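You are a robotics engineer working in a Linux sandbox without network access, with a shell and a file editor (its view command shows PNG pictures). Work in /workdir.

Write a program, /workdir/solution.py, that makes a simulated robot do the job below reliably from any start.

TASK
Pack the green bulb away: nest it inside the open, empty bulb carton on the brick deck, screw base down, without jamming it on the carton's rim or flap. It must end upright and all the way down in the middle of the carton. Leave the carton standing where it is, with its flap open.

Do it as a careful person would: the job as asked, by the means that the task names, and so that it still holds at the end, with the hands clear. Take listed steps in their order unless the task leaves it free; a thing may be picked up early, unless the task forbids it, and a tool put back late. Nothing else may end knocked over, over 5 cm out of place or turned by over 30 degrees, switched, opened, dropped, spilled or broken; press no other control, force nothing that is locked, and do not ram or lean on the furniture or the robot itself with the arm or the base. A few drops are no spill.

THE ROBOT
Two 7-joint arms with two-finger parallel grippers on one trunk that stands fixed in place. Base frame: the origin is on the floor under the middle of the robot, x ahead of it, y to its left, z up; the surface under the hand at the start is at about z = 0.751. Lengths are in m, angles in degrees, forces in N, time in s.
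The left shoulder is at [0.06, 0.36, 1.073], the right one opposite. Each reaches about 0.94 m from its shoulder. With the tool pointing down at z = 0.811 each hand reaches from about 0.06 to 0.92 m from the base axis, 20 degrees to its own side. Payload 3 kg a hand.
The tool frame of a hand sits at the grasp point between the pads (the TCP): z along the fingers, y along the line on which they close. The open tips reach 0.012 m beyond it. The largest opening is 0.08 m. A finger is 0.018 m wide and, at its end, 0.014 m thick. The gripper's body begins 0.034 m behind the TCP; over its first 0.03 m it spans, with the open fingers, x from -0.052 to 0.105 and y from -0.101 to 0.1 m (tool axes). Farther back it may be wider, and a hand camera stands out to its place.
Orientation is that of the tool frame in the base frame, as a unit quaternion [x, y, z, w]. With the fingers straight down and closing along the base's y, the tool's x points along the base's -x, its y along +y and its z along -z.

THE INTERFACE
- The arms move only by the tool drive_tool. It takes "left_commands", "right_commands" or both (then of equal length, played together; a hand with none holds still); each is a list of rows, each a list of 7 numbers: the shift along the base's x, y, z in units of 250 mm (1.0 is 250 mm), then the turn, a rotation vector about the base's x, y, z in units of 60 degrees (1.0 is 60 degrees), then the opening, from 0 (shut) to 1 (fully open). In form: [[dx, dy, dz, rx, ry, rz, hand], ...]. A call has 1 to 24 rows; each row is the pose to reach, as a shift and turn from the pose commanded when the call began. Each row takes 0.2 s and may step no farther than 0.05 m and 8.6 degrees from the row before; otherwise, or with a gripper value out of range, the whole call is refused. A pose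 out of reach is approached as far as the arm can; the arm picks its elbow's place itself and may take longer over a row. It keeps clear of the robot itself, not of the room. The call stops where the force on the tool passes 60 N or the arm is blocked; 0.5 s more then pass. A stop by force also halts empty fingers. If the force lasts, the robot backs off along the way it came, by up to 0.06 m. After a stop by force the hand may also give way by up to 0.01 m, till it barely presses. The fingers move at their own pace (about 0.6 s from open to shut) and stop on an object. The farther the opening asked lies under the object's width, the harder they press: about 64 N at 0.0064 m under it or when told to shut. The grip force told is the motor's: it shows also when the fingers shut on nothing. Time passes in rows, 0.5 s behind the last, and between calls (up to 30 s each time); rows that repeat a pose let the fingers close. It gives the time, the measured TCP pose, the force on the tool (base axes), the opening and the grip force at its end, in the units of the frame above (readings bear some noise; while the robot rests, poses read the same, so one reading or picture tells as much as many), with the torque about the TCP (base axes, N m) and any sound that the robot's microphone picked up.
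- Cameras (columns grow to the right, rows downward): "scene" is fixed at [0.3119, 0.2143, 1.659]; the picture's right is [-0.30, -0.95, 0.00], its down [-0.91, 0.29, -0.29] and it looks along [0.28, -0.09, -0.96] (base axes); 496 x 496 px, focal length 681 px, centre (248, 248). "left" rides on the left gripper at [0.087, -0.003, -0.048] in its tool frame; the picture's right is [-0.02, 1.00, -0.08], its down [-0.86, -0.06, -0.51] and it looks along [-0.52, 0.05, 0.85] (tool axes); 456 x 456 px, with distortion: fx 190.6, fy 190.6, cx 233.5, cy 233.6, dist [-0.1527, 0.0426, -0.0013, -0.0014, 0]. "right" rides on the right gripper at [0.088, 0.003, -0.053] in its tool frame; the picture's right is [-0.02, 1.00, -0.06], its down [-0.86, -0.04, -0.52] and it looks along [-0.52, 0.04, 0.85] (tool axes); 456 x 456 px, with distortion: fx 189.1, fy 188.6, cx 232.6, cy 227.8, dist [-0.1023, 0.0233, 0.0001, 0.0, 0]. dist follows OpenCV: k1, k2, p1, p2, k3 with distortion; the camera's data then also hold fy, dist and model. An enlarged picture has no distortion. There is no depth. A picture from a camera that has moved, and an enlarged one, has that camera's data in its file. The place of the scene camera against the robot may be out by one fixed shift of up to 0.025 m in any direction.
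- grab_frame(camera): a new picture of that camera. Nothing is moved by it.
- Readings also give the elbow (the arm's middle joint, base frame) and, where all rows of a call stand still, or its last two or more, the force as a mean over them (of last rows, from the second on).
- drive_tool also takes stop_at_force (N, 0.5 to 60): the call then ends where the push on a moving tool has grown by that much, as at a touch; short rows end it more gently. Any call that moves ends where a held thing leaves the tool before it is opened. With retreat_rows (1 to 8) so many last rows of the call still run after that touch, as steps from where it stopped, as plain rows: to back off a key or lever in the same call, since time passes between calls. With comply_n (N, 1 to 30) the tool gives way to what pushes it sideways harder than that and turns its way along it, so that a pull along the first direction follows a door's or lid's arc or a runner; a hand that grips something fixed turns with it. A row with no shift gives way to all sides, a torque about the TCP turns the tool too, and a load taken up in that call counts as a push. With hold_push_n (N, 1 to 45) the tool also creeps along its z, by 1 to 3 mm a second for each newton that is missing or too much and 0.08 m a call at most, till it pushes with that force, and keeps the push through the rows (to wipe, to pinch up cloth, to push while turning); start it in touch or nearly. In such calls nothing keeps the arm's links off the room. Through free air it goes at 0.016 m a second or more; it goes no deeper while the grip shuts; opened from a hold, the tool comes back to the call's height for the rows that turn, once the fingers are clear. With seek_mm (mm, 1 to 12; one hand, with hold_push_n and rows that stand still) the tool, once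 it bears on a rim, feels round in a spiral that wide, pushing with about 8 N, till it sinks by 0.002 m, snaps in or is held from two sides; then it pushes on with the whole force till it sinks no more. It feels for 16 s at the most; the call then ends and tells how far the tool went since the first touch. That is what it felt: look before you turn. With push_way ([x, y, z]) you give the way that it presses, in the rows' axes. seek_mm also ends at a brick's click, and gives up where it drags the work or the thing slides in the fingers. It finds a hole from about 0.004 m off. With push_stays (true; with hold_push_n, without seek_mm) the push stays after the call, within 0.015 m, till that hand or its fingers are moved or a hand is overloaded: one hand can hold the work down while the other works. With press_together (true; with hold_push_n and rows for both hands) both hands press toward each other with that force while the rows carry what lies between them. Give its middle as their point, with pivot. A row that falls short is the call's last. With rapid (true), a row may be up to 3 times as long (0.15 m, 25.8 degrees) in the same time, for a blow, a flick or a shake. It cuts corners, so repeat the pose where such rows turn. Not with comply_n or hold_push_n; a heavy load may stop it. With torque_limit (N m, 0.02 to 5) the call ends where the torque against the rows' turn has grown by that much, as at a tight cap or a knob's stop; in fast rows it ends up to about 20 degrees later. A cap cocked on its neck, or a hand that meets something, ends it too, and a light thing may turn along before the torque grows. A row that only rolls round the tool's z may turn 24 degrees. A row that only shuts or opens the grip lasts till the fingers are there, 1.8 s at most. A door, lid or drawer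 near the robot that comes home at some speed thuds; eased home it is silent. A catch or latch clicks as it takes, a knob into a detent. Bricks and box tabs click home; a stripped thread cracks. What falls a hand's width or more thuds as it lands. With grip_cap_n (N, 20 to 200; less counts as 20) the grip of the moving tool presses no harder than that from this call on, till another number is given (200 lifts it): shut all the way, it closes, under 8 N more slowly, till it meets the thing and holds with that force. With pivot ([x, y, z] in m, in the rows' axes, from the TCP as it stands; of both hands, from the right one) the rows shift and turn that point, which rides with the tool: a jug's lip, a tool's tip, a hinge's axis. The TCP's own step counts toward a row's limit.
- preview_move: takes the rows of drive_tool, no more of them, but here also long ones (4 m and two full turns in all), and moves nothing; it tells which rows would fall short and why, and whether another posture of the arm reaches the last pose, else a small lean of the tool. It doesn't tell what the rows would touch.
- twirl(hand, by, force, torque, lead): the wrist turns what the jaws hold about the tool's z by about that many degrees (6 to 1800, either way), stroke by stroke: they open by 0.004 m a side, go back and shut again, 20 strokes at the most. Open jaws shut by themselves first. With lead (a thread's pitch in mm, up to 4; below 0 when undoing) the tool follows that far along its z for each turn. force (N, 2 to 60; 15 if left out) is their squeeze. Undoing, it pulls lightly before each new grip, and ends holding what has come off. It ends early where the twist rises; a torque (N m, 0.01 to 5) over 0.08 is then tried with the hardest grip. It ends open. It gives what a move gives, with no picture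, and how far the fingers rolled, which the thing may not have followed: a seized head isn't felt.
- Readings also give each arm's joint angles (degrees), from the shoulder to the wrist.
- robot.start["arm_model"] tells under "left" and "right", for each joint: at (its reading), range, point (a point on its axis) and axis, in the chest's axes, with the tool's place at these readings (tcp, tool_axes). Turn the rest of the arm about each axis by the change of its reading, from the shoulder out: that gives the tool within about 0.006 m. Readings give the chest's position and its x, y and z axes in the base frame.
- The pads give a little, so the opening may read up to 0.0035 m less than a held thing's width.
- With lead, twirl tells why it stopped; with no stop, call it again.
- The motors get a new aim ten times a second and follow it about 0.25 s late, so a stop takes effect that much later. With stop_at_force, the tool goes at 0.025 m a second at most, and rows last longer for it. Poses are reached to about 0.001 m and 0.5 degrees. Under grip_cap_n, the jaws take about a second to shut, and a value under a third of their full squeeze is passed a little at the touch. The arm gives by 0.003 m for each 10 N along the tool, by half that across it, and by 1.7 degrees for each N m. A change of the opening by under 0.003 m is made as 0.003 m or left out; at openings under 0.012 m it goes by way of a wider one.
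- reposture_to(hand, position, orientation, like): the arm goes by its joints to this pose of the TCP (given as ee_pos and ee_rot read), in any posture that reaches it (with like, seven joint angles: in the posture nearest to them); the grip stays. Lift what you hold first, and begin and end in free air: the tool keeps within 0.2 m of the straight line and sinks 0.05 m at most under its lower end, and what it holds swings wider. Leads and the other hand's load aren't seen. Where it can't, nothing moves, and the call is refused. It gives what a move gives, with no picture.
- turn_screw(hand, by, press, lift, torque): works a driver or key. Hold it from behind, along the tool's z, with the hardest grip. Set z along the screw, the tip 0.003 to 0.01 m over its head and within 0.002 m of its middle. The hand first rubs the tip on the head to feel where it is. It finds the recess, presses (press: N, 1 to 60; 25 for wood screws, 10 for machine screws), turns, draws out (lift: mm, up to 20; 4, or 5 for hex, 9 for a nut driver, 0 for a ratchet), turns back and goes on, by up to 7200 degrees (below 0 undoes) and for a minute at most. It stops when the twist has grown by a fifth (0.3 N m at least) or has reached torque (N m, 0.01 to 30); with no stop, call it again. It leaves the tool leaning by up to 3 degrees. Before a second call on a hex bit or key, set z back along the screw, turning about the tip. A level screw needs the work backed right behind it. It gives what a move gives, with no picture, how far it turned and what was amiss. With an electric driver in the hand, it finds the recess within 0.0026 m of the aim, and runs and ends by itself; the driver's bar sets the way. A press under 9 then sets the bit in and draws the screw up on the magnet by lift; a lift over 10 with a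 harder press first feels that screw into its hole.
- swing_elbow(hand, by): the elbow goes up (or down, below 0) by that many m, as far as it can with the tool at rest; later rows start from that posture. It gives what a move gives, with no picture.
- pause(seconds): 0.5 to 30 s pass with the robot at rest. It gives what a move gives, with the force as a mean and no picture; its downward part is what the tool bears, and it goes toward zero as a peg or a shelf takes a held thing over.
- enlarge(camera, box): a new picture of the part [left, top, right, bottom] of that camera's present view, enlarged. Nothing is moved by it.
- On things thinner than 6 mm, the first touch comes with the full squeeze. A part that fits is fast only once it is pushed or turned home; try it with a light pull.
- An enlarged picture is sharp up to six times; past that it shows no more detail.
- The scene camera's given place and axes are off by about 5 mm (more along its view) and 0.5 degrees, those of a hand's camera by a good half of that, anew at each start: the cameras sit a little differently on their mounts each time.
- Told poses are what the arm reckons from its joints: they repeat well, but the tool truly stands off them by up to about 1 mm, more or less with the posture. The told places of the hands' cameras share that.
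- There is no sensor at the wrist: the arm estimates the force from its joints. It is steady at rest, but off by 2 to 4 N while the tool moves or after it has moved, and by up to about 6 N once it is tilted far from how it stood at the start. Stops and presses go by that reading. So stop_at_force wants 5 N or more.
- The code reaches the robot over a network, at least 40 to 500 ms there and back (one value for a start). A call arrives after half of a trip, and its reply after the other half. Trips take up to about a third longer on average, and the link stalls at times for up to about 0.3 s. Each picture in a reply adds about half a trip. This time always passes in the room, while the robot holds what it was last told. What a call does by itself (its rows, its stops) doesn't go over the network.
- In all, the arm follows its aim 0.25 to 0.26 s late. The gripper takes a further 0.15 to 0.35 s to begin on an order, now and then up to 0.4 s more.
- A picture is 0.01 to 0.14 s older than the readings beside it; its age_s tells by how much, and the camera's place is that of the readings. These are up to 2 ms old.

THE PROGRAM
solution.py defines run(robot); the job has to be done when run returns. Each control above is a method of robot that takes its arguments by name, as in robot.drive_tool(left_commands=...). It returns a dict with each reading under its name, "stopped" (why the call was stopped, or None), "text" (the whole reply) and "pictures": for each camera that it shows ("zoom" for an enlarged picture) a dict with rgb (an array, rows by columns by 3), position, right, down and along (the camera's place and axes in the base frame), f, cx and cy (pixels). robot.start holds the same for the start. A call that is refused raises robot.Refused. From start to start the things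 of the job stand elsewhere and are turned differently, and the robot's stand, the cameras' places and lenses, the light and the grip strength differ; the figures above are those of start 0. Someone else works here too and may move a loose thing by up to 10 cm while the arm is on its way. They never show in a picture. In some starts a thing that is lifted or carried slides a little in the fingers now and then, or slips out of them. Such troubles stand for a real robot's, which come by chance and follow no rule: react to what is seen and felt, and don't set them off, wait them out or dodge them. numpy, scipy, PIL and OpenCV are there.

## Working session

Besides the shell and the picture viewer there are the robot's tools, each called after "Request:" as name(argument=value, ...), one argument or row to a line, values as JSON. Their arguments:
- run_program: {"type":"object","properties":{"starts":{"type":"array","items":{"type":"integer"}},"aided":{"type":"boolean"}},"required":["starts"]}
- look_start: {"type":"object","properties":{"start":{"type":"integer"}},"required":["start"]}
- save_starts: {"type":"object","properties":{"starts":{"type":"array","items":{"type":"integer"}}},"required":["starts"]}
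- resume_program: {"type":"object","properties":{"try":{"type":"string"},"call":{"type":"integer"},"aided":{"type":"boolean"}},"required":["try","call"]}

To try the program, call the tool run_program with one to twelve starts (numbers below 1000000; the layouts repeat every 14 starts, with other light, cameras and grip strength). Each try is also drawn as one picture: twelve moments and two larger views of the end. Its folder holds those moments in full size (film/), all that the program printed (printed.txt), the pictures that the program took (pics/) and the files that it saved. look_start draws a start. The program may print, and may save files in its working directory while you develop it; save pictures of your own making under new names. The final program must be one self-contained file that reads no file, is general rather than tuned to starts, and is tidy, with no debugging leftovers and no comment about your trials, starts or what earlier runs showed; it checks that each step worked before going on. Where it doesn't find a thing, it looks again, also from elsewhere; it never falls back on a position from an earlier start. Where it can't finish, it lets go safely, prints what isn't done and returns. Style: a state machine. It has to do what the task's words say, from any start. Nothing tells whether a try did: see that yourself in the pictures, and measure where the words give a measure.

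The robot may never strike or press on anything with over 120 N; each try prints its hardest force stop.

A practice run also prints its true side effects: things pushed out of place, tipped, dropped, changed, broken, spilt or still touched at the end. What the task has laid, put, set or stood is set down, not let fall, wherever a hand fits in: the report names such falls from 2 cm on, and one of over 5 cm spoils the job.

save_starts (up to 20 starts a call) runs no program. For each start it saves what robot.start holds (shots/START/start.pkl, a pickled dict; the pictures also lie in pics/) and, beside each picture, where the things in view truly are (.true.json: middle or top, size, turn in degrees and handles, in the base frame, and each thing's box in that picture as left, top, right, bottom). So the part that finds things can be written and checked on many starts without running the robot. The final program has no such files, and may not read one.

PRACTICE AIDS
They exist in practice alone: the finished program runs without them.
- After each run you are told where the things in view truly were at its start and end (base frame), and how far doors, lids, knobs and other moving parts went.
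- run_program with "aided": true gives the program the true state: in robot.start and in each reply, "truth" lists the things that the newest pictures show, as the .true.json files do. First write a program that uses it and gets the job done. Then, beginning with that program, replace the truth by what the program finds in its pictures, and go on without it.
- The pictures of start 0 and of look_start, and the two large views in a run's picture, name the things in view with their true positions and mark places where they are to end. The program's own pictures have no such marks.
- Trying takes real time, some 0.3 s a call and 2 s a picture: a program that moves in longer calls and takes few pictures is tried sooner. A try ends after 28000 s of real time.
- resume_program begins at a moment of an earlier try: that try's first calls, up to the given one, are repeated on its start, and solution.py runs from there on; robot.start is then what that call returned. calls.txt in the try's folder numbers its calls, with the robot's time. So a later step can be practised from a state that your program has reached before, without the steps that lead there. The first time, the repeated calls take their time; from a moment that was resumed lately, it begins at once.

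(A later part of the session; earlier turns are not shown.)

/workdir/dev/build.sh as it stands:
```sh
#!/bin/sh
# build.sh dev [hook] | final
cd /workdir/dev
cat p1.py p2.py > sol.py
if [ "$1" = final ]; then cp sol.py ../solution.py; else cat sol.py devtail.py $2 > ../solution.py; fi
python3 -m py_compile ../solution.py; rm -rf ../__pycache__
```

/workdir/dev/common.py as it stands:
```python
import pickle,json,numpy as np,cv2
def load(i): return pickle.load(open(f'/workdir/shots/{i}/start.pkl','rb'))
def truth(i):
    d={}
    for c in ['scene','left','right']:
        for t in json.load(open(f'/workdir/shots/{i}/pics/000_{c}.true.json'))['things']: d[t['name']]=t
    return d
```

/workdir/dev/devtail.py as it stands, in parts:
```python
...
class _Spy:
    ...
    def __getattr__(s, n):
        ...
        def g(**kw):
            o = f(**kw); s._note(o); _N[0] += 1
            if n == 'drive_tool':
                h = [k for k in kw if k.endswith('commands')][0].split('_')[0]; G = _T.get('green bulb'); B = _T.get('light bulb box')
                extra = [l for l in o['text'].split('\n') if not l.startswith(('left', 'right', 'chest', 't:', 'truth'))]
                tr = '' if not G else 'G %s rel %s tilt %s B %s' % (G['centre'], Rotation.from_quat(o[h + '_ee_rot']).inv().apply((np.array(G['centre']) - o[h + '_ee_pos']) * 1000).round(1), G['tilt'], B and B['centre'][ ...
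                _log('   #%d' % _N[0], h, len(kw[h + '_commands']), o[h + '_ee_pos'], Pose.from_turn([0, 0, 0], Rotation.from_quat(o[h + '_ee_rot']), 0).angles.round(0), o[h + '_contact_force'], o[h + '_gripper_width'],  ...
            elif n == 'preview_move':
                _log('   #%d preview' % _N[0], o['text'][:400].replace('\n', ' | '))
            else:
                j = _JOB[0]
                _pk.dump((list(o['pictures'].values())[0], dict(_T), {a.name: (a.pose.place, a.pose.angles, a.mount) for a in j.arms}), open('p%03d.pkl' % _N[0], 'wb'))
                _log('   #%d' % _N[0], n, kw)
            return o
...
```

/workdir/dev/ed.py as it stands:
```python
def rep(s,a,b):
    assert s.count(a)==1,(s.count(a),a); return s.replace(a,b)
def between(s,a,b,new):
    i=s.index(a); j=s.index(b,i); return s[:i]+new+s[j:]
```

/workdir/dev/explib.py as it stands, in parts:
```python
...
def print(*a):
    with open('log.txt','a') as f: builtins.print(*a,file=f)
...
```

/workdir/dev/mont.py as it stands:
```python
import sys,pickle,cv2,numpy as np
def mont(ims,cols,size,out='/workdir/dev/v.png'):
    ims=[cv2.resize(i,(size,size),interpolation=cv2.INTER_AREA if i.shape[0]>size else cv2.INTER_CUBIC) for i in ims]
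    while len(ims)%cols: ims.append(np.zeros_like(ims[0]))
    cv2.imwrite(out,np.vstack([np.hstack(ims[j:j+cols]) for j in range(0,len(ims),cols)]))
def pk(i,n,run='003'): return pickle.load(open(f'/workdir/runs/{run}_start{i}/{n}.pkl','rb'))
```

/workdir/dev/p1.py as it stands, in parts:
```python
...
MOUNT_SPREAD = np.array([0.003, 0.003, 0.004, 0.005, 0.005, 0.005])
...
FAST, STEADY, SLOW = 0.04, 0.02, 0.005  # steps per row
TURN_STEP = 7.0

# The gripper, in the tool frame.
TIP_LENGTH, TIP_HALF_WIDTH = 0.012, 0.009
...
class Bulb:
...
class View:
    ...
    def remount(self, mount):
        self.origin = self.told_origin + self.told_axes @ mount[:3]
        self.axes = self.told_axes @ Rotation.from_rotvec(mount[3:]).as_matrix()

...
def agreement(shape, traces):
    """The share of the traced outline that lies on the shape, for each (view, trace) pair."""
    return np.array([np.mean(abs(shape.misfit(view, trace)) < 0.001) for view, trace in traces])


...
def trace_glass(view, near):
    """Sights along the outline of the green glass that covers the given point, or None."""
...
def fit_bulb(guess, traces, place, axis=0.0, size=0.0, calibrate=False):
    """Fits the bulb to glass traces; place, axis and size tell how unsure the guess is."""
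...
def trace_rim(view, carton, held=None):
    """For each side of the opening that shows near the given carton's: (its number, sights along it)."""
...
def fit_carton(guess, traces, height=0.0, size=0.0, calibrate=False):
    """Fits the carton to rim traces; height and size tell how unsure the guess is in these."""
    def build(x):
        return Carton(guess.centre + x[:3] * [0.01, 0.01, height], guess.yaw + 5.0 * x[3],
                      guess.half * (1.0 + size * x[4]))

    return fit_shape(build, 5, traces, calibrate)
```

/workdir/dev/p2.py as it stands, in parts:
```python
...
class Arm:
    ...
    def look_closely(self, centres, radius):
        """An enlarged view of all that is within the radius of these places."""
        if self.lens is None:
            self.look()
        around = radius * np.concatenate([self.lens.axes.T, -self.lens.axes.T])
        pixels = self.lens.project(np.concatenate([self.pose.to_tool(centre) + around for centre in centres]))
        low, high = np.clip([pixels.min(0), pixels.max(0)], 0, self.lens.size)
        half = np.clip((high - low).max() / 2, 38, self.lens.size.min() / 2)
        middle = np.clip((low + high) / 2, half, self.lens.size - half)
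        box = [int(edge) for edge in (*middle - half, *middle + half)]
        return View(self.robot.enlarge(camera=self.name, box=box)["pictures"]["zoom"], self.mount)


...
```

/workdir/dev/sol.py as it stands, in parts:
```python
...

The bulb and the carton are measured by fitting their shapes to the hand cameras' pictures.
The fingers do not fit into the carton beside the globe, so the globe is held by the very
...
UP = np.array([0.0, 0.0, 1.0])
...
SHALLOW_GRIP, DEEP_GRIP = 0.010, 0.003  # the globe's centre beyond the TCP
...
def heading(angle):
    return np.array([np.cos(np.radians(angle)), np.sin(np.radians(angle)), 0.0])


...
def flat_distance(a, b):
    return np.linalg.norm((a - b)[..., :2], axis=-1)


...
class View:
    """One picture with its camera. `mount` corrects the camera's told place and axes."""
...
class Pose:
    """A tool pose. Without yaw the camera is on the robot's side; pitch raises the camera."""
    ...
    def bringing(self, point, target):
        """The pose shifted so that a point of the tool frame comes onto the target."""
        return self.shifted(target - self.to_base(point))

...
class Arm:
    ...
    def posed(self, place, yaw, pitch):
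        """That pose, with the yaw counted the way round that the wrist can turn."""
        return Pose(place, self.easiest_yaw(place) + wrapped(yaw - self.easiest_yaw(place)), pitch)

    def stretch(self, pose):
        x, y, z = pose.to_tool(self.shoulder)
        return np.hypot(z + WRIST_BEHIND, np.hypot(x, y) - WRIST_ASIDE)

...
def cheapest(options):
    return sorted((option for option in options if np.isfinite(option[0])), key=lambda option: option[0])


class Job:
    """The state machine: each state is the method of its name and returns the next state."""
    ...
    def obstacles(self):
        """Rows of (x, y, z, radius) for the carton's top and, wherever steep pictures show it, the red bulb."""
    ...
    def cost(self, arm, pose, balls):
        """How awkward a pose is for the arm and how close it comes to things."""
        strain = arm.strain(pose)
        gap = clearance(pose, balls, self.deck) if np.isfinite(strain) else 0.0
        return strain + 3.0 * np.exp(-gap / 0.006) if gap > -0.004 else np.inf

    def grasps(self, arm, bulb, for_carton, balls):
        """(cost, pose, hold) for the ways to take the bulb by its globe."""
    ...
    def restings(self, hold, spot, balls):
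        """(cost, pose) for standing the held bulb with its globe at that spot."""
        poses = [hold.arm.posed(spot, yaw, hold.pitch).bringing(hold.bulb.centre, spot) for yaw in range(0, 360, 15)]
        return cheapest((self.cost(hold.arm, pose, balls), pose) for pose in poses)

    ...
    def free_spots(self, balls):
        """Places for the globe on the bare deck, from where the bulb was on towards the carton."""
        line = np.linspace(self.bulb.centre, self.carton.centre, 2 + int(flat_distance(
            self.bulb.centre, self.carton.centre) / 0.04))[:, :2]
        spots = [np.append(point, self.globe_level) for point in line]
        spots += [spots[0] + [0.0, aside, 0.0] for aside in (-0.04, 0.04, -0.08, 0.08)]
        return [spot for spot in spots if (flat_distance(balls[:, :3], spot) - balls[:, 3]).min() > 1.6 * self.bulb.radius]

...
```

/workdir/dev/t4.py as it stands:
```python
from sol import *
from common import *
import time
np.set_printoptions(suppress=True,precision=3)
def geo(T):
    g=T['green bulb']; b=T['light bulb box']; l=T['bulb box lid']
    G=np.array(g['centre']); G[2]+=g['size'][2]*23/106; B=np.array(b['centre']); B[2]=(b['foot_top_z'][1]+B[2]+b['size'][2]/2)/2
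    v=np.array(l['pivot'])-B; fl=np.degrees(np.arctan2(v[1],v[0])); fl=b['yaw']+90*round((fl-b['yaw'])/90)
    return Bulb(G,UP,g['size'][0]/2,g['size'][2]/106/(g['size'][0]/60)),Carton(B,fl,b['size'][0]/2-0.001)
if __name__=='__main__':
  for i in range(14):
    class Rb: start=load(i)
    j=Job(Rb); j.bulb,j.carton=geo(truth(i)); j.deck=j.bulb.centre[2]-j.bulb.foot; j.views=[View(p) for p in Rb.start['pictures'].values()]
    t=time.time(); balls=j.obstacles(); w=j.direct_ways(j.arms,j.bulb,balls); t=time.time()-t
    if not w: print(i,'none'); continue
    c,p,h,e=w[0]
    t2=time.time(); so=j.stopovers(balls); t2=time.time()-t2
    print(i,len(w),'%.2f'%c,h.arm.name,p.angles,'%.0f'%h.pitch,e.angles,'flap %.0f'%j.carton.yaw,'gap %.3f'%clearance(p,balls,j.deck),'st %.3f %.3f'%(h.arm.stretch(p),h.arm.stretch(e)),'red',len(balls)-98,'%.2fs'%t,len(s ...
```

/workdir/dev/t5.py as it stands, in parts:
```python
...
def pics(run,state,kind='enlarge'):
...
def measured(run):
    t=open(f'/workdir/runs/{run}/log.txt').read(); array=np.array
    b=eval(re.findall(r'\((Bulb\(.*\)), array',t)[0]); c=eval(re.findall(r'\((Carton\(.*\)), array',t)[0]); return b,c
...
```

```bash
cd /workdir/dev; python3 - <<'E'
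from ed import *
s=open('p2.py').read()
s=rep(s,'''        """An enlarged view of all that is within the radius of these places."""
''','''        """An enlarged view of all that is within the radius of these places, taken once the arm is at rest."""
        self.reading = self.robot.pause(seconds=SETTLING_TIME)
''')
open('p2.py','w').write(s)
s=open('p1.py').read()
s=rep(s,'''TURN_STEP = 7.0
''','''TURN_STEP = 7.0
SETTLING_TIME = 0.5
''')
open('p1.py','w').write(s)
s=open('devtail.py').read()
s=rep(s,'''            elif n == 'preview_move':''','''            elif n == 'pause':
                pass
            elif n == 'preview_move':''')
open('devtail.py','w').write(s)
E
./build.sh dev; cat margins.py; python3 -c "print([(s,s%14) for s in (100012,200005,300007,400010,500003,600013,700000,800002,900020,123456,654321,777777)])"
```

```text
import re,sys,glob,numpy as np
for f in sorted(sum((glob.glob(f'/workdir/runs/{a}*/log.txt') for a in sys.argv[1:]),[])):
    S={}; cur=None
    for l in open(f):
        m=re.search(r'STATE (\w+)',l)
        if m: cur=m.group(1)
        S.setdefault(cur,[]).append(l)
    def fits(st,kind): return [(np.array(m.group(1).split(),float),np.array(m.group(2).split(),float)) for l in S.get(st,[]) for m in [re.search(r'fit %s d \[(.*?)\] q \[(.*?)\]'%kind,l)] if m]
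    sc=lambda st:[float(m.group(1)) for l in S.get(st,[]) for m in [re.search(r'cartons \[\(([\d.]+)',l)] if m]
    t=open(f).read()
    try:
        ap=fits('approach','Bulb'); ih=fits('grip','Bulb')+fits('nest','Bulb'); nc=fits('nest','Carton'); vb=fits('verify','Bulb')
        print(f.split('/')[-2],'bq %.2f'%fits('measure_bulb','Bulb')[-1][1].min(),'find %.2f/%d conf %.2f'%(max(sc('find_carton')),len(sc('find_carton')),sc('measure_carton')[0]),'cq %.2f'%fits('measure_carton','Carton')[-1][1].min(),
          'app xy %.1f z %.1f q %.2f'%(max(np.hypot(*d[:2]) for d,q in ap),max(abs(d[2]) for d,q in ap),min(q[0] for d,q in ap)),'hand q %.2f'%min(q[0] for d,q in ih),'sw',[int(float(x)) for x in re.findall(r'swing (\S+)',t)],
          'nest %.1f q %.2f'%(max(np.hypot(*d[:2]) for d,q in nc),min(q[0] for d,q in nc)),'ver',vb[-1][0],vb[-1][1],'EXTRA'*('EXTRA' in t))
    except Exception as e: print(f,e)
[(100012, 10), (200005, 1), (300007, 1), (400010, 2), (500003, 7), (600013, 1), (700000, 0), (800002, 0), (900020, 2), (123456, 4), (654321, 3), (777777, 7)]
```

Request:
run_program(
  starts=[12,100012,200005,300007,400010,500003,600013,700000],
  aided=true,
)

```text
start 12: the program ran to its end; ended at 101 s after 62 calls; force stops 0; side effects: none; picture: runs/010_start12/film.png
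truly, at the start (base frame, m): green bulb middle [0.773, -0.175, 0.809], turned 80.0 degrees; light bulb box middle [0.655, 0.064, 0.813], turned -59.0 degrees; bulb box lid middle [0.712, 0.098, 0.888], turned to 150.0 degrees (shut 0.0, open 150.0); red bulb middle [0.675, -0.36, 0.809], turned -93.0 degrees
truly, at the end (base frame, m): green bulb middle [0.655, 0.063, 0.811], turned 80.0 degrees; light bulb box middle [0.655, 0.064, 0.813], turned -59.0 degrees; bulb box lid middle [0.712, 0.098, 0.888], turned to 150.0 degrees (shut 0.0, open 150.0); blackened bulb middle [0.705, 0.652, 0.847], turned -93.0 degrees; test clamp lid middle [0.695, 0.534, 0.794], turned to -0.0 degrees (shut 0.0, open 100.0); taped-off cord end middle [0.958, -0.016, 0.76], turned 99.0 degrees
truly, parts that move: bulb box lid turns from 0 (shut) to 150 (open) degrees: 150 at the start, 150 to 150 on the way, 150 at the end; test clamp lid turns from 0 (shut) to 100 (open) degrees: -0 at the start, -0 to -0 on the way, -0 at the end
Done: the green bulb is down in the middle of the carton.
FB MB FC MC P A G C N R V 100.5

start 100012: the program ran to its end; ended at 93 s after 61 calls; force stops 0; side effects: none; picture: runs/010_start100012/film.png
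truly, at the start (base frame, m): green bulb middle [0.612, -0.02, 0.801], turned -47.0 degrees; light bulb box middle [0.733, -0.054, 0.805], turned 4.0 degrees; red bulb middle [0.715, -0.323, 0.801], turned -93.0 degrees; bulb box lid middle [0.729, 0.004, 0.876], turned to 150.0 degrees (shut 0.0, open 150.0); blackened bulb middle [0.713, 0.47, 0.838], turned -93.0 degrees; test clamp lid middle [0.703, 0.368, 0.786], turned to -0.0 degrees (shut 0.0, open 100.0)
truly, at the end (base frame, m): green bulb middle [0.736, -0.055, 0.803], turned 33.0 degrees; light bulb box middle [0.736, -0.054, 0.805], turned 5.0 degrees; bulb box lid middle [0.731, 0.003, 0.876], turned to 150.0 degrees (shut 0.0, open 150.0); taped-off cord end middle [0.92, -0.129, 0.754], turned -44.0 degrees; red bulb middle [0.715, -0.323, 0.801], turned -93.0 degrees; blackened bulb middle [0.713, 0.47, 0.838], turned -93.0 degrees; breaker switch middle [0.716, 0.629, 0.818], turned to -28.0 degrees (shut -28.0, open 28.0); long red wire middle [1.051, -0.081, 0.762]; test clamp lid middle [0.703, 0.368, 0.786], turned to -0.0 degrees (shut 0.0, open 100.0); thin blue wire middle [1.078, -0.024, 0.758]
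truly, parts that move: bulb box lid turns from 0 (shut) to 150 (open) degrees: 150 at the start, 150 to 150 on the way, 150 at the end; test clamp lid turns from 0 (shut) to 100 (open) degrees: -0 at the start, -0 to -0 on the way, -0 at the end; breaker switch turns from -28 (shut) to 28 (open) degrees: -28 at the start, -28 to -28 on the way, -28 at the end
Done: the green bulb is down in the middle of the carton.
FB MB FC MC P A G C N R V 92.9

start 200005: the program ran to its end; ended at 90 s after 62 calls; force stops 0; side effects: none; picture: runs/010_start200005/film.png
truly, at the start (base frame, m): green bulb middle [0.743, -0.281, 0.827], turned -46.0 degrees; light bulb box middle [0.643, 0.127, 0.831], turned 169.0 degrees; bulb box lid middle [0.63, 0.062, 0.906], turned to 150.0 degrees (shut 0.0, open 150.0); red bulb middle [0.717, -0.383, 0.827], turned -85.0 degrees
truly, at the end (base frame, m): green bulb middle [0.643, 0.127, 0.829], turned 34.0 degrees; light bulb box middle [0.643, 0.127, 0.831], turned 169.0 degrees; bulb box lid middle [0.63, 0.062, 0.906], turned to 150.0 degrees (shut 0.0, open 150.0); blackened bulb middle [0.61, 0.695, 0.865], turned -85.0 degrees; test clamp lid middle [0.615, 0.577, 0.811], turned to -0.0 degrees (shut 0.0, open 100.0)
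truly, parts that move: bulb box lid turns from 0 (shut) to 150 (open) degrees: 150 at the start, 150 to 150 on the way, 150 at the end; test clamp lid turns from 0 (shut) to 100 (open) degrees: -0 at the start, -0 to -0 on the way, -0 at the end
Done: the green bulb is down in the middle of the carton.
FB MB FC MC P A G C N R V 90.1

start 300007: the program ran to its end; ended at 90 s after 61 calls; force stops 0; side effects: none; picture: runs/010_start300007/film.png
truly, at the start (base frame, m): green bulb middle [0.743, -0.281, 0.827], turned -45.0 degrees; light bulb box middle [0.643, 0.127, 0.831], turned 169.0 degrees; bulb box lid middle [0.63, 0.062, 0.906], turned to 150.0 degrees (shut 0.0, open 150.0); red bulb middle [0.717, -0.383, 0.827], turned -85.0 degrees
truly, at the end (base frame, m): green bulb middle [0.645, 0.129, 0.829], turned 54.0 degrees; light bulb box middle [0.643, 0.128, 0.831], turned 169.0 degrees; bulb box lid middle [0.631, 0.062, 0.906], turned to 150.0 degrees (shut 0.0, open 150.0); blackened bulb middle [0.61, 0.695, 0.865], turned -85.0 degrees; test clamp lid middle [0.615, 0.577, 0.811], turned to -0.0 degrees (shut 0.0, open 100.0)
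truly, parts that move: bulb box lid turns from 0 (shut) to 150 (open) degrees: 150 at the start, 150 to 150 on the way, 150 at the end; test clamp lid turns from 0 (shut) to 100 (open) degrees: -0 at the start, -0 to -0 on the way, -0 at the end
Done: the green bulb is down in the middle of the carton.
FB MB FC MC P A G C N R V 89.3

start 400010: the program ran to its end; ended at 104 s after 61 calls; force stops 0; side effects: none; picture: runs/010_start400010/film.png
truly, at the start (base frame, m): green bulb middle [0.628, 0.079, 0.822], turned -76.0 degrees; light bulb box middle [0.701, 0.253, 0.826], turned -19.0 degrees; red bulb middle [0.677, -0.206, 0.822], turned -84.0 degrees; bulb box lid middle [0.722, 0.314, 0.9], turned to 150.0 degrees (shut 0.0, open 150.0); test clamp lid middle [0.567, 0.61, 0.807], turned to -0.0 degrees (shut 0.0, open 100.0)
truly, at the end (base frame, m): green bulb middle [0.704, 0.252, 0.824], turned -22.0 degrees; light bulb box middle [0.702, 0.252, 0.826], turned -18.0 degrees; bulb box lid middle [0.722, 0.313, 0.9], turned to 150.0 degrees (shut 0.0, open 150.0); taped-off cord end middle [0.93, 0.124, 0.774], turned -117.0 degrees; test clamp lid middle [0.567, 0.61, 0.807], turned to -0.0 degrees (shut 0.0, open 100.0); thin blue wire middle [1.056, 0.245, 0.778]; long red wire middle [1.046, 0.173, 0.782]; bright blue wire middle [1.078, 0.249, 0.78]
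truly, parts that move: bulb box lid turns from 0 (shut) to 150 (open) degrees: 150 at the start, 150 to 150 on the way, 150 at the end; test clamp lid turns from 0 (shut) to 100 (open) degrees: -0 at the start, -0 to -0 on the way, -0 at the end
Done: the green bulb is down in the middle of the carton.
FB MB FC MC P A G C N R V 102.9

start 500003: the program ran to its end; ended at 102 s after 63 calls; force stops 0; side effects: none; picture: runs/010_start500003/film.png
truly, at the start (base frame, m): green bulb middle [0.563, -0.247, 0.693], turned 34.0 degrees; light bulb box middle [0.787, 0.139, 0.696], turned 53.0 degrees; bulb box lid middle [0.741, 0.175, 0.76], turned to 150.0 degrees (shut 0.0, open 150.0); red bulb middle [0.601, -0.397, 0.693], turned -96.0 degrees; test clamp lid middle [0.675, 0.416, 0.679], turned to -0.0 degrees (shut 0.0, open 100.0); blackened bulb middle [0.691, 0.518, 0.725], turned -96.0 degrees
truly, at the end (base frame, m): green bulb middle [0.785, 0.139, 0.694], turned 27.0 degrees; light bulb box middle [0.787, 0.139, 0.696], turned 52.0 degrees; bulb box lid middle [0.741, 0.175, 0.76], turned to 150.0 degrees (shut 0.0, open 150.0); test clamp lid middle [0.675, 0.416, 0.679], turned to -0.0 degrees (shut 0.0, open 100.0); red bulb middle [0.601, -0.397, 0.693], turned -96.0 degrees; taped-off cord end middle [0.9, -0.08, 0.651], turned -129.0 degrees; blackened bulb middle [0.691, 0.518, 0.725], turned -96.0 degrees; thin blue wire middle [1.032, -0.001, 0.655]; red holder tail middle [0.566, -0.796, 0.652]; long red wire middle [1.007, -0.06, 0.658]; bright blue wire middle [1.046, 0.0, 0.657]; black lamp holder middle [0.491, -0.869, 0.665], turned -13.0 degrees; short blue wire middle [1.054, -0.021, 0.66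]
truly, parts that move: bulb box lid turns from 0 (shut) to 150 (open) degrees: 150 at the start, 150 to 150 on the way, 150 at the end; test clamp lid turns from 0 (shut) to 100 (open) degrees: -0 at the start, -0 to -0 on the way, -0 at the end; breaker switch turns from -28 (shut) to 28 (open) degrees: -28 at the start, -28 to -28 on the way, -28 at the end; lighter key slides from 0 (shut) to 4 (open) mm: -0 at the start, -0 to -0 on the way, -0 at the end
Done: the green bulb is down in the middle of the carton.
FB MB FC MC P A G C N R V 101.2

start 600013: the program ran to its end; ended at 89 s after 62 calls; force stops 0; side effects: none; picture: runs/010_start600013/film.png
truly, at the start (base frame, m): green bulb middle [0.743, -0.281, 0.827], turned -45.0 degrees; light bulb box middle [0.643, 0.127, 0.831], turned 169.0 degrees; bulb box lid middle [0.63, 0.062, 0.906], turned to 150.0 degrees (shut 0.0, open 150.0); red bulb middle [0.717, -0.383, 0.827], turned -85.0 degrees
truly, at the end (base frame, m): green bulb middle [0.646, 0.127, 0.829], turned 47.0 degrees; light bulb box middle [0.644, 0.127, 0.831], turned 169.0 degrees; bulb box lid middle [0.632, 0.062, 0.906], turned to 150.0 degrees (shut 0.0, open 150.0); blackened bulb middle [0.61, 0.695, 0.865], turned -85.0 degrees; test clamp lid middle [0.615, 0.577, 0.811], turned to -0.0 degrees (shut 0.0, open 100.0); taped-off cord end middle [0.951, 0.042, 0.778], turned 33.0 degrees
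truly, parts that move: bulb box lid turns from 0 (shut) to 150 (open) degrees: 150 at the start, 150 to 150 on the way, 150 at the end; test clamp lid turns from 0 (shut) to 100 (open) degrees: -0 at the start, -0 to -0 on the way, -0 at the end
Done: the green bulb is down in the middle of the carton.
FB MB FC MC P A G C N R V 88.4

start 700000: the program ran to its end; ended at 88 s after 60 calls; force stops 0; side effects: none; picture: runs/010_start700000/film.png
truly, at the start (base frame, m): green bulb middle [0.585, 0.119, 0.804], turned 22.0 degrees; light bulb box middle [0.59, 0.258, 0.808], turned -77.0 degrees; red bulb middle [0.635, -0.163, 0.804], turned -97.0 degrees; bulb box lid middle [0.655, 0.273, 0.882], turned to 150.0 degrees (shut 0.0, open 150.0); test clamp lid middle [0.69, 0.461, 0.788], turned to -0.0 degrees (shut 0.0, open 100.0); blackened bulb middle [0.709, 0.577, 0.841], turned -97.0 degrees; taped-off cord end middle [0.941, -0.099, 0.756], turned -101.0 degrees
truly, at the end (base frame, m): green bulb middle [0.588, 0.258, 0.806], turned -25.0 degrees; light bulb box middle [0.59, 0.258, 0.808], turned -77.0 degrees; bulb box lid middle [0.655, 0.273, 0.882], turned to 150.0 degrees (shut 0.0, open 150.0); test clamp lid middle [0.69, 0.461, 0.788], turned to -0.0 degrees (shut 0.0, open 100.0)
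truly, parts that move: bulb box lid turns from 0 (shut) to 150 (open) degrees: 150 at the start, 150 to 150 on the way, 150 at the end; test clamp lid turns from 0 (shut) to 100 (open) degrees: -0 at the start, -0 to -0 on the way, -0 at the end
Done: the green bulb is down in the middle of the carton.
FB MB FC MC P A G C N R V 87.3
```

```bash
cd /workdir/dev; python3 margins.py 010; cat > acc.py <<'E'
from t5 import *
import os
np.set_printoptions(suppress=True,precision=1,linewidth=200)
for run in sorted(os.path.basename(p) for a in sys.argv[1:] for p in glob.glob(f'/workdir/runs/{a}*')):
    try: b,c=measured(run)
    except Exception: continue
    T=pics(run,'measure_carton')[0][1]
    if not T: continue
    g,ct=geo(T); t=open(f'/workdir/runs/{run}/log.txt').read()
    m=re.findall(r'\(Bulb\(.*\), array\((.*)\)\)',t)[0]
    last=[l for l in t.split('STATE release')[0].split('\n') if ' rel [' in l][-1]
    G=np.array(eval(re.search(r'G (\[.*?\])',last).group(1))); B=np.array(eval(re.search(r'B (\[.*?\])',last).group(1))); rel=np.array(re.search(r'rel \[(.*?)\]',last).group(1).split(),float)
    tcp=np.array(eval(re.search(r'\d+ (\[.*?\])',last).group(1)))
    print(run,'bulb',(b.centre-g.centre)*1000,'r %.1f'%((b.radius-g.radius)*1000),'carton',(c.centre-ct.centre)*1000,'mount',np.array(eval(m))*1000,'| release off',(G[:2]-B)*1000,'depth %.1f'%(rel[2]-T['green bulb']['size'][2]*23/106*1000),'tipgap %.1f'%((tcp[2]-0.012-ct.centre[2])*1000),re.search(r'tilt \d+',last).group(0))
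E
python3 acc.py 006 008 009 010; sed -n '/STATE grip/,$p' ../runs/010_start100012/log.txt | cut -c1-230
```

```text
010_start100012 bq 0.81 find 0.50/4 conf 0.50 cq 0.82 app xy 1.0 z 1.1 q 0.81 hand q 0.57 sw [3, 2, 3, 2] nest 0.7 q 1.00 ver [ 2.7 -0.3  6.8] [0.89] 
010_start12 bq 0.97 find 0.50/4 conf 0.52 cq 1.00 app xy 0.7 z 0.6 q 0.73 hand q 0.53 sw [2, 2, 2, 2] nest 0.2 q 1.00 ver [ 0.6 -0.7  2.5] [0.82] 
010_start200005 bq 0.93 find 0.42/4 conf 0.45 cq 0.86 app xy 0.6 z 1.0 q 0.77 hand q 0.68 sw [2, 3, 3, 2] nest 0.3 q 1.00 ver [0.5 0.3 2.3] [0.74] 
010_start300007 bq 0.99 find 0.49/4 conf 0.54 cq 1.00 app xy 1.1 z 0.7 q 0.67 hand q 0.68 sw [4, 2, 3, 2] nest 1.3 q 1.00 ver [2.  0.9 4. ] [0.87] 
010_start400010 bq 0.98 find 0.37/4 conf 0.44 cq 1.00 app xy 0.6 z 1.2 q 0.82 hand q 0.57 sw [3, 3, 4, 2] nest 0.5 q 1.00 ver [ 3.5 -1.5  6.1] [1.] 
010_start500003 bq 0.89 find 0.35/4 conf 0.40 cq 1.00 app xy 0.9 z 2.6 q 0.92 hand q 0.72 sw [2, 2, 2, 1] nest 0.9 q 1.00 ver [-1.4 -0.6  7.4] [0.74] 
010_start600013 bq 0.92 find 0.44/4 conf 0.53 cq 1.00 app xy 0.5 z 3.8 q 0.76 hand q 0.69 sw [4, 3, 3, 3] nest 1.0 q 1.00 ver [ 1.1 -1.7  2. ] [0.77] 
010_start700000 bq 0.99 find 0.40/4 conf 0.35 cq 1.00 app xy 1.3 z 1.3 q 0.77 hand q 0.60 sw [3, 4, 4, 2] nest 0.7 q 1.00 ver [-0.5  0.   3.6] [0.96] 
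006_start0 bulb [ 1.8  0.7 -1.2] r 0.2 carton [1.3 1.1 0. ] mount [ 0.1  0.2  0.1 -0.4 -0.4 -0.6] | release off [2. 0.] depth 9.3 tipgap 2.8 tilt 1
006_start1 bulb [-0.4  0.2 -1.1] r -0.5 carton [-0.1  0.5 -0. ] mount [ 2.5  0.4  1.   1.   1.5 -0. ] | release off [2. 1.] depth 6.1 tipgap 2.0 tilt 1
006_start11 bulb [-0.4 -0.1 -0.9] r 0.2 carton [ 0.6  0.  -0.4] mount [-0.5 -3.2 -0.9  3.1  0.5 -1. ] | release off [2. 0.] depth 9.6 tipgap 1.9 tilt 0
006_start3 bulb [-0.1 -0.2 -0.3] r -0.5 carton [-0.2 -0.2 -1.5] mount [-2.3  1.6  1.1  0.2 -0.8 -0.7] | release off [1. 1.] depth 10.2 tipgap 0.7 tilt 0
006_start7 bulb [-0.2 -0.5  0.6] r 0.5 carton [-0.2  0.9  2.3] mount [ 1.5  1.7  3.4  0.8 -3.4 -0.4] | release off [0. 0.] depth 10.5 tipgap 5.3 tilt 0
006_start8 bulb [-0.3  0.4  0.2] r -0.0 carton [-0.9  0.4 -0.3] mount [-1.7  1.2  2.2  0.8  3.5  1.2] | release off [-1.  0.] depth 9.3 tipgap 1.7 tilt 0
008_start0 bulb [ 1.7  0.7 -1.6] r -0.1 carton [ 1.4  1.  -0.5] mount [ 0.2 -0.2  2.5  2.2 -1.4  0.6] | release off [1. 1.] depth 10.5 tipgap 2.0 tilt 0
008_start12 bulb [ 0.2 -1.8 -0.8] r 0.6 carton [ 0.6 -1.2 -1. ] mount [-1.   1.2 -0.1  0.8  0.6 -0.6] | release off [  79. -248.] depth 107.5 tipgap 30.4 tilt 76
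008_start2 bulb [-0.3 -0.7  0.4] r 0.1 carton [ 0.9 -0.7  1.3] mount [ 0.1 -2.7  2.3  2.4 -4.4 -2.5] | release off [0. 1.] depth 10.4 tipgap 3.4 tilt 0
008_start4 bulb [ 0.2 -0.5  0.7] r 0.2 carton [0.4 0.9 0.7] mount [-1.4  0.  -1.   1.5 -3.9 -1.1] | release off [-1.  1.] depth 10.0 tipgap 2.9 tilt 0
008_start6 bulb [ 0.2  0.3 -0.1] r 0.1 carton [ 0.4 -0.2 -1.1] mount [ 1.3 -0.5  0.  -1.1  0.2  0.7] | release off [1. 0.] depth 13.5 tipgap 2.9 tilt 2
008_start7 bulb [-0.2 -0.9 -0.5] r 0.3 carton [-0.1  0.9  2.4] mount [ 1.4  1.3  4.8  1.4 -3.2 -1.2] | release off [ 2. -1.] depth 10.3 tipgap 5.0 tilt 1
009_start0 bulb [ 1.6  0.6 -0.1] r -0.3 carton [1.3 0.8 0.7] mount [-0.8  0.6  3.1  3.4  2.3 -0.2] | release off [2. 0.] depth 9.5 tipgap 2.0 tilt 0
009_start10 bulb [ 0.8  0.1 -0.7] r -0.6 carton [ 1.8  0.3 -0.5] mount [ 0.8  1.   3.   0.9  1.7 -1. ] | release off [-116.   14.] depth 231.1 tipgap 159.1 tilt 77
009_start12 bulb [ 0.1 -1.7  3.6] r -0.1 carton [-0.1 -0.6  0. ] mount [-0.7  4.6  3.  10.4  1.1 -0.5] | release off [ 184. -255.] depth 322.2 tipgap 159.1 tilt 76
009_start3 bulb [ 0.  -0.3  1.4] r -0.5 carton [-0.2 -0.2 -0.9] mount [-2.8  1.9 -0.2 -3.5 -0.2 -0.7] | release off [-1.  0.] depth 9.8 tipgap 1.2 tilt 0
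009_start5 bulb [-0.5  0.7  1.5] r -0.1 carton [-0.5  0.3  1.9] mount [ 1.6  2.6  3.   6.5 -4.8  0.3] | release off [ 7060. -1518.] depth 61059.6 tipgap 211.8 tilt 81
009_start8 bulb [-0.3  0.1  0.2] r 0.2 carton [-0.8  0.4 -0.2] mount [-1.6  1.2  1.  -1.2  2.6  1.2] | release off [  45. -109.] depth 263.3 tipgap 159.4 tilt 79
010_start100012 bulb [-0.3  0.  -0.4] r -0.2 carton [ 0.5  0.2 -0.7] mount [-0.6  0.   0.9  2.5 -2.  -1.6] | release off [ 1. -1.] depth 9.2 tipgap 1.2 tilt 0
010_start12 bulb [ 0.2 -1.4 -0.7] r 0.5 carton [ 0.5 -1.2 -0.4] mount [-1.2  1.1  0.6  1.3  2.2  0.3] | release off [ 0. -1.] depth 8.7 tipgap 1.5 tilt 0
010_start200005 bulb [-0.2  0.3  0.5] r 0.2 carton [-0.1  0.3  0.5] mount [ 4.7 -1.1 -0.7  6.4 -2.3 -0.5] | release off [0. 0.] depth 11.7 tipgap 2.7 tilt 0
010_start300007 bulb [-0.4  0.5 -0.2] r 0.3 carton [-0.3  0.7  0.2] mount [-1.5  1.   5.3  3.6 -2.  -1.5] | release off [2. 2.] depth 11.1 tipgap 2.0 tilt 2
010_start400010 bulb [0.5 0.4 0.3] r 0.2 carton [0.  0.6 0.4] mount [-3.3 -0.4  2.9 -0.6 -2.2 -1.4] | release off [0. 1.] depth 10.6 tipgap 2.6 tilt 1
010_start500003 bulb [0.7 0.  1.4] r -0.4 carton [0.  0.  0.3] mount [ 0.9 -1.   1.4 -0.6 -0.8 -0.8] | release off [-2.  0.] depth 11.4 tipgap 3.3 tilt 0
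010_start600013 bulb [-0.5 -0.2 -0.3] r -0.2 carton [-0.4  0.3 -0.2] mount [-0.8  1.8  1.6  2.2  3.2 -0.1] | release off [1. 1.] depth 9.8 tipgap 1.8 tilt 0
010_start700000 bulb [ 0.   0.8 -1.2] r -0.5 carton [ 0.1  0.8 -0.9] mount [ 0.8 -0.2  1.  -1.8 -0.7 -0.7] | release off [-2.  0.] depth 9.3 tipgap 0.8 tilt 0
  56.6 STATE grip
  59.8    #40 right 4 [0.6113, -0.0203, 0.8325] [15. -0.  0.] [-1.7, 0.1, 0.3] 0.054 G [0.612, -0.02, 0.801] rel [-0.7 -0.  31.5] tilt 0 B [0.733, -0.054] 
  61.0    #42 enlarge {'camera': 'right', 'box': [119, 169, 334, 383]}
  61.0       fit Bulb d [-1.5 -0.3 -0.8] q [0.64] tilt 0.0
  61.0       swing 3.0
  63.2    #43 right 6 [0.6113, -0.0205, 0.8473] [15. -0.  0.] [-2.3, 0.2, -0.6] 0.054 G [0.612, -0.02, 0.816] rel [-0.8  0.2 31.3] tilt 0 B [0.733, -0.054] 
  63.2   -> CARRY cpu 0.0 
  63.2 STATE carry
  66.0    #44 right 10 [0.6109, -0.0205, 0.998] [15. -0.  0.] [-0.3, 3.0, -1.8] 0.054 G [0.611, -0.02, 0.966] rel [-0.2  0.3 32. ] tilt 0 B [0.733, -0.054] 
  69.5    #45 right 14 [0.7336, -0.0543, 0.9972] [94.  0.  0.] [-1.3, 1.7, 0.9] 0.054 G [0.734, -0.053, 0.966] rel [-1.3 -0.5 31.2] tilt 0 B [0.733, -0.054] 
  69.5   -> NEST cpu 0.1 
  69.5 STATE nest
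  70.7    #47 enlarge {'camera': 'right', 'box': [107, 136, 345, 374]}
  70.7       fit Carton d [-0.1 -0.5  0. ] q [1.] [3]
  70.7       fit Bulb d [ 0.1 -1.7 -0.8] q [0.58] tilt 0.2
  70.7       swing 2.0
  74.0    #48 right 11 [0.7339, -0.0544, 0.9559] [94.  0.  0.] [-0.5, 2.8, 0.9] 0.054 G [0.734, -0.054, 0.925] rel [-0.4 -0.1 30.9] tilt 0 B [0.733, -0.054] 
  75.2    #50 enlarge {'camera': 'right', 'box': [111, 143, 342, 373]}
  75.2       fit Carton d [ 0.1 -0.7  0. ] q [1.] [3]
  75.2       fit Bulb d [-0.1 -1.9 -0.8] q [0.61] tilt 0.3
  75.2       swing 3.0
  78.7    #51 right 12 [0.733, -0.0554, 0.9097] [94.  0.  0.] [-0.3, 2.4, 1.2] 0.054 G [0.733, -0.055, 0.878] rel [-0.4 -0.  31.7] tilt 0 B [0.733, -0.054] 
  79.9    #53 enlarge {'camera': 'right', 'box': [119, 157, 334, 373]}
  79.9       fit Carton d [-0.1 -0.3  0. ] q [1.] [3]
  79.9       fit Bulb d [-0.2 -2.  -0.7] q [0.57] tilt 0.3
  79.9       swing 2.0
  82.9    #54 right 10 [0.7334, -0.0557, 0.8735] [95. -0. -0.] [-0.4, 1.9, 0.4] 0.054 G [0.734, -0.055, 0.842] rel [-0.6 -0.7 31.5] tilt 0 B [0.733, -0.054] 
  82.9   -> RELEASE cpu 0.2 
  82.9 STATE release
  84.8    #55 right 4 [0.7335, -0.0557, 0.8734] [95. -0. -0.] [-0.4, 2.1, 0.7] 0.061 G [0.736, -0.055, 0.803] rel [-0.3 -2.5 70.4] tilt 0 B [0.736, -0.054] 
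  86.7    #56 right 6 [0.7338, -0.056, 0.9334] [95. -0. -0.] [-1.7, 2.0, 0.8] 0.061 G [0.736, -0.055, 0.803] rel [ -0.4  -2.3 130.4] tilt 0 B [0.736, -0.054] 
  88.6    #57 right 4 [0.7337, -0.0559, 0.9333] [95. -0. -0.] [-1.9, 1.9, 1.0] 0.08 G [0.736, -0.055, 0.803] rel [ -0.3  -2.4 130.3] tilt 0 B [0.736, -0.054] 
  88.6   -> VERIFY cpu 0.0 
  88.6 STATE verify
  89.9    #58 right 3 [0.7333, -0.0562, 0.9402] [95. -0. -0.] [-1.3, 2.6, 0.3] 0.08 G [0.736, -0.055, 0.803] rel [ -0.6  -2.8 137.2] tilt 0 B [0.736, -0.054] 
  91.7    #59 right 5 [0.7178, 0.0038, 1.0222] [94.  9. -4.] [-1.2, 1.3, -1.1] 0.08 G [0.736, -0.055, 0.803] rel [ 25.9   0.7 226.2] tilt 0 B [0.736, -0.054] 
  92.9    #61 enlarge {'camera': 'right', 'box': [173, 95, 276, 197]}
  92.9       fit Carton d [2.8 1.  0. ] q [1.] [4]
  92.9       fit Bulb d [ 2.7 -0.3  6.8] q [0.89] tilt 0.0
  92.9   -> DONE cpu 0.1 
```

```bash
cd /workdir/dev; ./build.sh final; cat > t12.py <<'E'
from sol import *
from common import *
from t4 import geo
import time
rng=np.random.default_rng(0); C=Counter()
for i in range(14):
    class Rb: start=load(i)
    j=Job(Rb); b,j.carton=geo(truth(i)); j.bulb=b; j.deck=b.centre[2]-b.foot; j.views=[View(p) for p in Rb.start['pictures'].values()]
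    balls=j.obstacles()
    for k in range(15):
        p=b.centre+rng.uniform()**2*(j.carton.centre-b.centre)+heading(rng.uniform(0,360))*rng.uniform(0.03,0.14); p[2]=j.deck+b.radius
        if flat_distance(p,j.carton.centre)<0.075 or p[0]<0.5 or (len(balls)>98 and flat_distance(balls[98:,:3],p).min()<0.062): continue
        a=rng.uniform(0,360); j.bulb=l=replace(b,centre=p,axis=np.sin(np.radians(77))*heading(a)+np.cos(np.radians(77))*UP)
        arm=min(j.arms,key=lambda x:x.stretch(Pose(p)))
        g=j.grasps(arm,l,False,balls)
        ok=any(j.restings(h,s,balls) for _,_,h in g for s in j.free_spots(balls)[::2])
        wide=cheapest((j.cost(arm,arm.posed(p,a+e+s,pt).bringing([0,0,DEEP_GRIP],p),balls),) for e in (0,180) for s in (0,-15,15,-30,30) for pt in (-22,-12,0,12,24,35))
        wide2=cheapest((j.cost(arm,replace(arm.posed(p,a+e+s,pt),roll=r).bringing([0,0,DEEP_GRIP],p),balls),) for e in (0,180) for s in (0,-30,30) for pt in (-22,0,18,35) for r in (0,-18,18))
        C['n']+=1; C['grasp']+=bool(g); C['ok']+=ok; C['wide']+=bool(wide); C['wide2']+=bool(wide2)
print(C)
E
time python3 t12.py
```

```text
Counter({'n': 165, 'wide2': 150, 'wide': 143, 'grasp': 98, 'ok': 98})
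real	0m3.363s
user	0m3.311s
sys	0m0.196s
```

```bash
cd /workdir/dev; cat > t13.py <<'E'
from t5 import *
import os
np.set_printoptions(suppress=True,precision=1,linewidth=200)
rng=np.random.default_rng(1); n=0
for run in sorted(os.path.basename(p) for p in glob.glob('/workdir/runs/010*')):
    b0,c0=measured(run); P=pics(run,'measure_bulb')[:4]; traces=[(v,trace_glass(v,b0.centre)) for v,_,_ in P]; O=[v.told_origin.copy() for v,_ in traces]
    CV=[v for v,_,_ in pics(run,'measure_carton')[:3]]; CT=[(v,trace_rim(v,c0)) for v in CV]
    A=[(v,trace_glass(v,b0.centre),p) for v,_,p in pics(run,'approach')[:3]]
    for it in range(14):
        k=rng.integers(1,4); dist=rng.choice([0.003,0.006,0.01,0.02,0.03]); d=dist*heading(rng.uniform(0,360)); n+=1
        for i,(v,_) in enumerate(traces): v.told_origin=O[i]+d*(i<k); v.remount(np.zeros(6))
        b,_=fit_bulb(Bulb(b0.centre,UP,0.03),traces[-1:],0.02)
        for _ in range(2): b,m=fit_bulb(b,traces,0.03,0,0.1,True)
        q=agreement(b,traces).min()
        if q<0.55: continue
        for v in CV: v.remount(m)
        c,_=fit_carton(c0,CT,0.01,0.1)
        ap=[]
        for v,t,p in A:
            v.remount(m); s,_=fit_bulb(b,[(v,t)],0.005); ap.append((s.centre-b.centre)*1000)
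        print(run[9:],k,dist,'q %.2f'%q,'mount %.1f'%abs(m/MOUNT_SPREAD).max(),'err',(b.centre-b0.centre)*1000,'r %.1f'%((b.radius-b0.radius)*1000),'cq %.2f'%agreement(c,CT).min(),'app xy %.1f z %.1f'%(max(np.hypot(*a[:2]) for a in ap),max(abs(a[2]) for a in ap)))
print(n)
E
time python3 t13.py
```

```text
100012 3 0.003 q 0.81 mount 1.0 err [-2.   0.5  2.5] r -0.3 cq 0.50 app xy 1.7 z 2.5
12 3 0.003 q 0.96 mount 0.5 err [ 1.8  0.6 -5.4] r 0.5 cq 0.50 app xy 3.7 z 2.6
12 2 0.003 q 0.96 mount 2.2 err [-0.2 -0.1 10. ] r -0.8 cq 0.50 app xy 2.5 z 6.1
12 3 0.003 q 0.89 mount 2.1 err [ 1.5 -1.6 -2.4] r 0.0 cq 1.00 app xy 2.1 z 0.8
12 2 0.003 q 0.94 mount 1.2 err [ 0.3  0.2 -9.7] r 1.0 cq 0.50 app xy 3.3 z 6.0
200005 2 0.006 q 0.98 mount 3.7 err [  0.   -0.1 -15.2] r 1.0 cq 0.00 app xy 3.8 z 4.8
200005 3 0.003 q 0.92 mount 0.8 err [-1.6 -0.9  4.1] r -0.3 cq 0.50 app xy 3.2 z 2.4
200005 2 0.01 q 0.69 mount 4.5 err [ -0.1   0.4 -25.6] r 2.5 cq 0.00 app xy 5.4 z 13.0
300007 2 0.006 q 0.91 mount 2.9 err [  0.4  -0.  -15.7] r 1.0 cq 0.00 app xy 3.3 z 5.7
300007 2 0.003 q 0.59 mount 2.2 err [-0.3 -0.3  6.2] r -0.8 cq 0.50 app xy 0.9 z 6.1
400010 3 0.006 q 0.66 mount 2.3 err [ 1.9 -3.2 -6.2] r 0.0 cq 0.50 app xy 5.4 z 0.5
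400010 3 0.02 q 0.56 mount 4.4 err [-11.7   4.1  27.7] r -3.3 cq 0.50 app xy 19.7 z 18.2
500003 2 0.003 q 0.91 mount 1.3 err [0.1 0.4 6.8] r -0.8 cq 0.50 app xy 1.5 z 4.1
500003 3 0.003 q 0.91 mount 0.7 err [-1.6  0.5  3.3] r -0.4 cq 0.50 app xy 5.2 z 1.7
600013 3 0.006 q 0.97 mount 1.5 err [ 3.2  1.9 -8.1] r 0.8 cq 0.50 app xy 8.0 z 1.3
600013 2 0.006 q 0.93 mount 2.9 err [-0.2  0.1 15.4] r -1.0 cq 0.25 app xy 2.6 z 9.3
600013 1 0.003 q 0.90 mount 3.9 err [-0.   0.1  1.3] r 0.0 cq 1.00 app xy 3.4 z 2.8
600013 3 0.006 q 0.92 mount 1.6 err [ 3.6 -0.5 -8.1] r 0.4 cq 0.50 app xy 6.0 z 2.0
600013 2 0.003 q 0.90 mount 1.7 err [-0.1  0.4  6.8] r -0.2 cq 0.50 app xy 1.7 z 5.0
700000 2 0.006 q 0.66 mount 2.6 err [-0.5 -0.1 15.7] r -1.3 cq 0.50 app xy 2.7 z 10.0
700000 3 0.003 q 1.00 mount 1.7 err [-0.4  1.9  2.5] r 0.1 cq 0.93 app xy 4.0 z 1.1
700000 2 0.003 q 1.00 mount 1.1 err [ 0.2  0.1 -7.3] r 0.6 cq 0.50 app xy 2.6 z 2.3
700000 2 0.003 q 1.00 mount 1.1 err [ 0.2  0.1 -7.3] r 0.5 cq 0.50 app xy 2.6 z 2.1
700000 3 0.003 q 0.74 mount 1.9 err [-1.7 -1.1  3.1] r -0.4 cq 0.50 app xy 4.4 z 4.3
112
real	0m17.052s
user	0m16.733s
sys	0m0.269s
```

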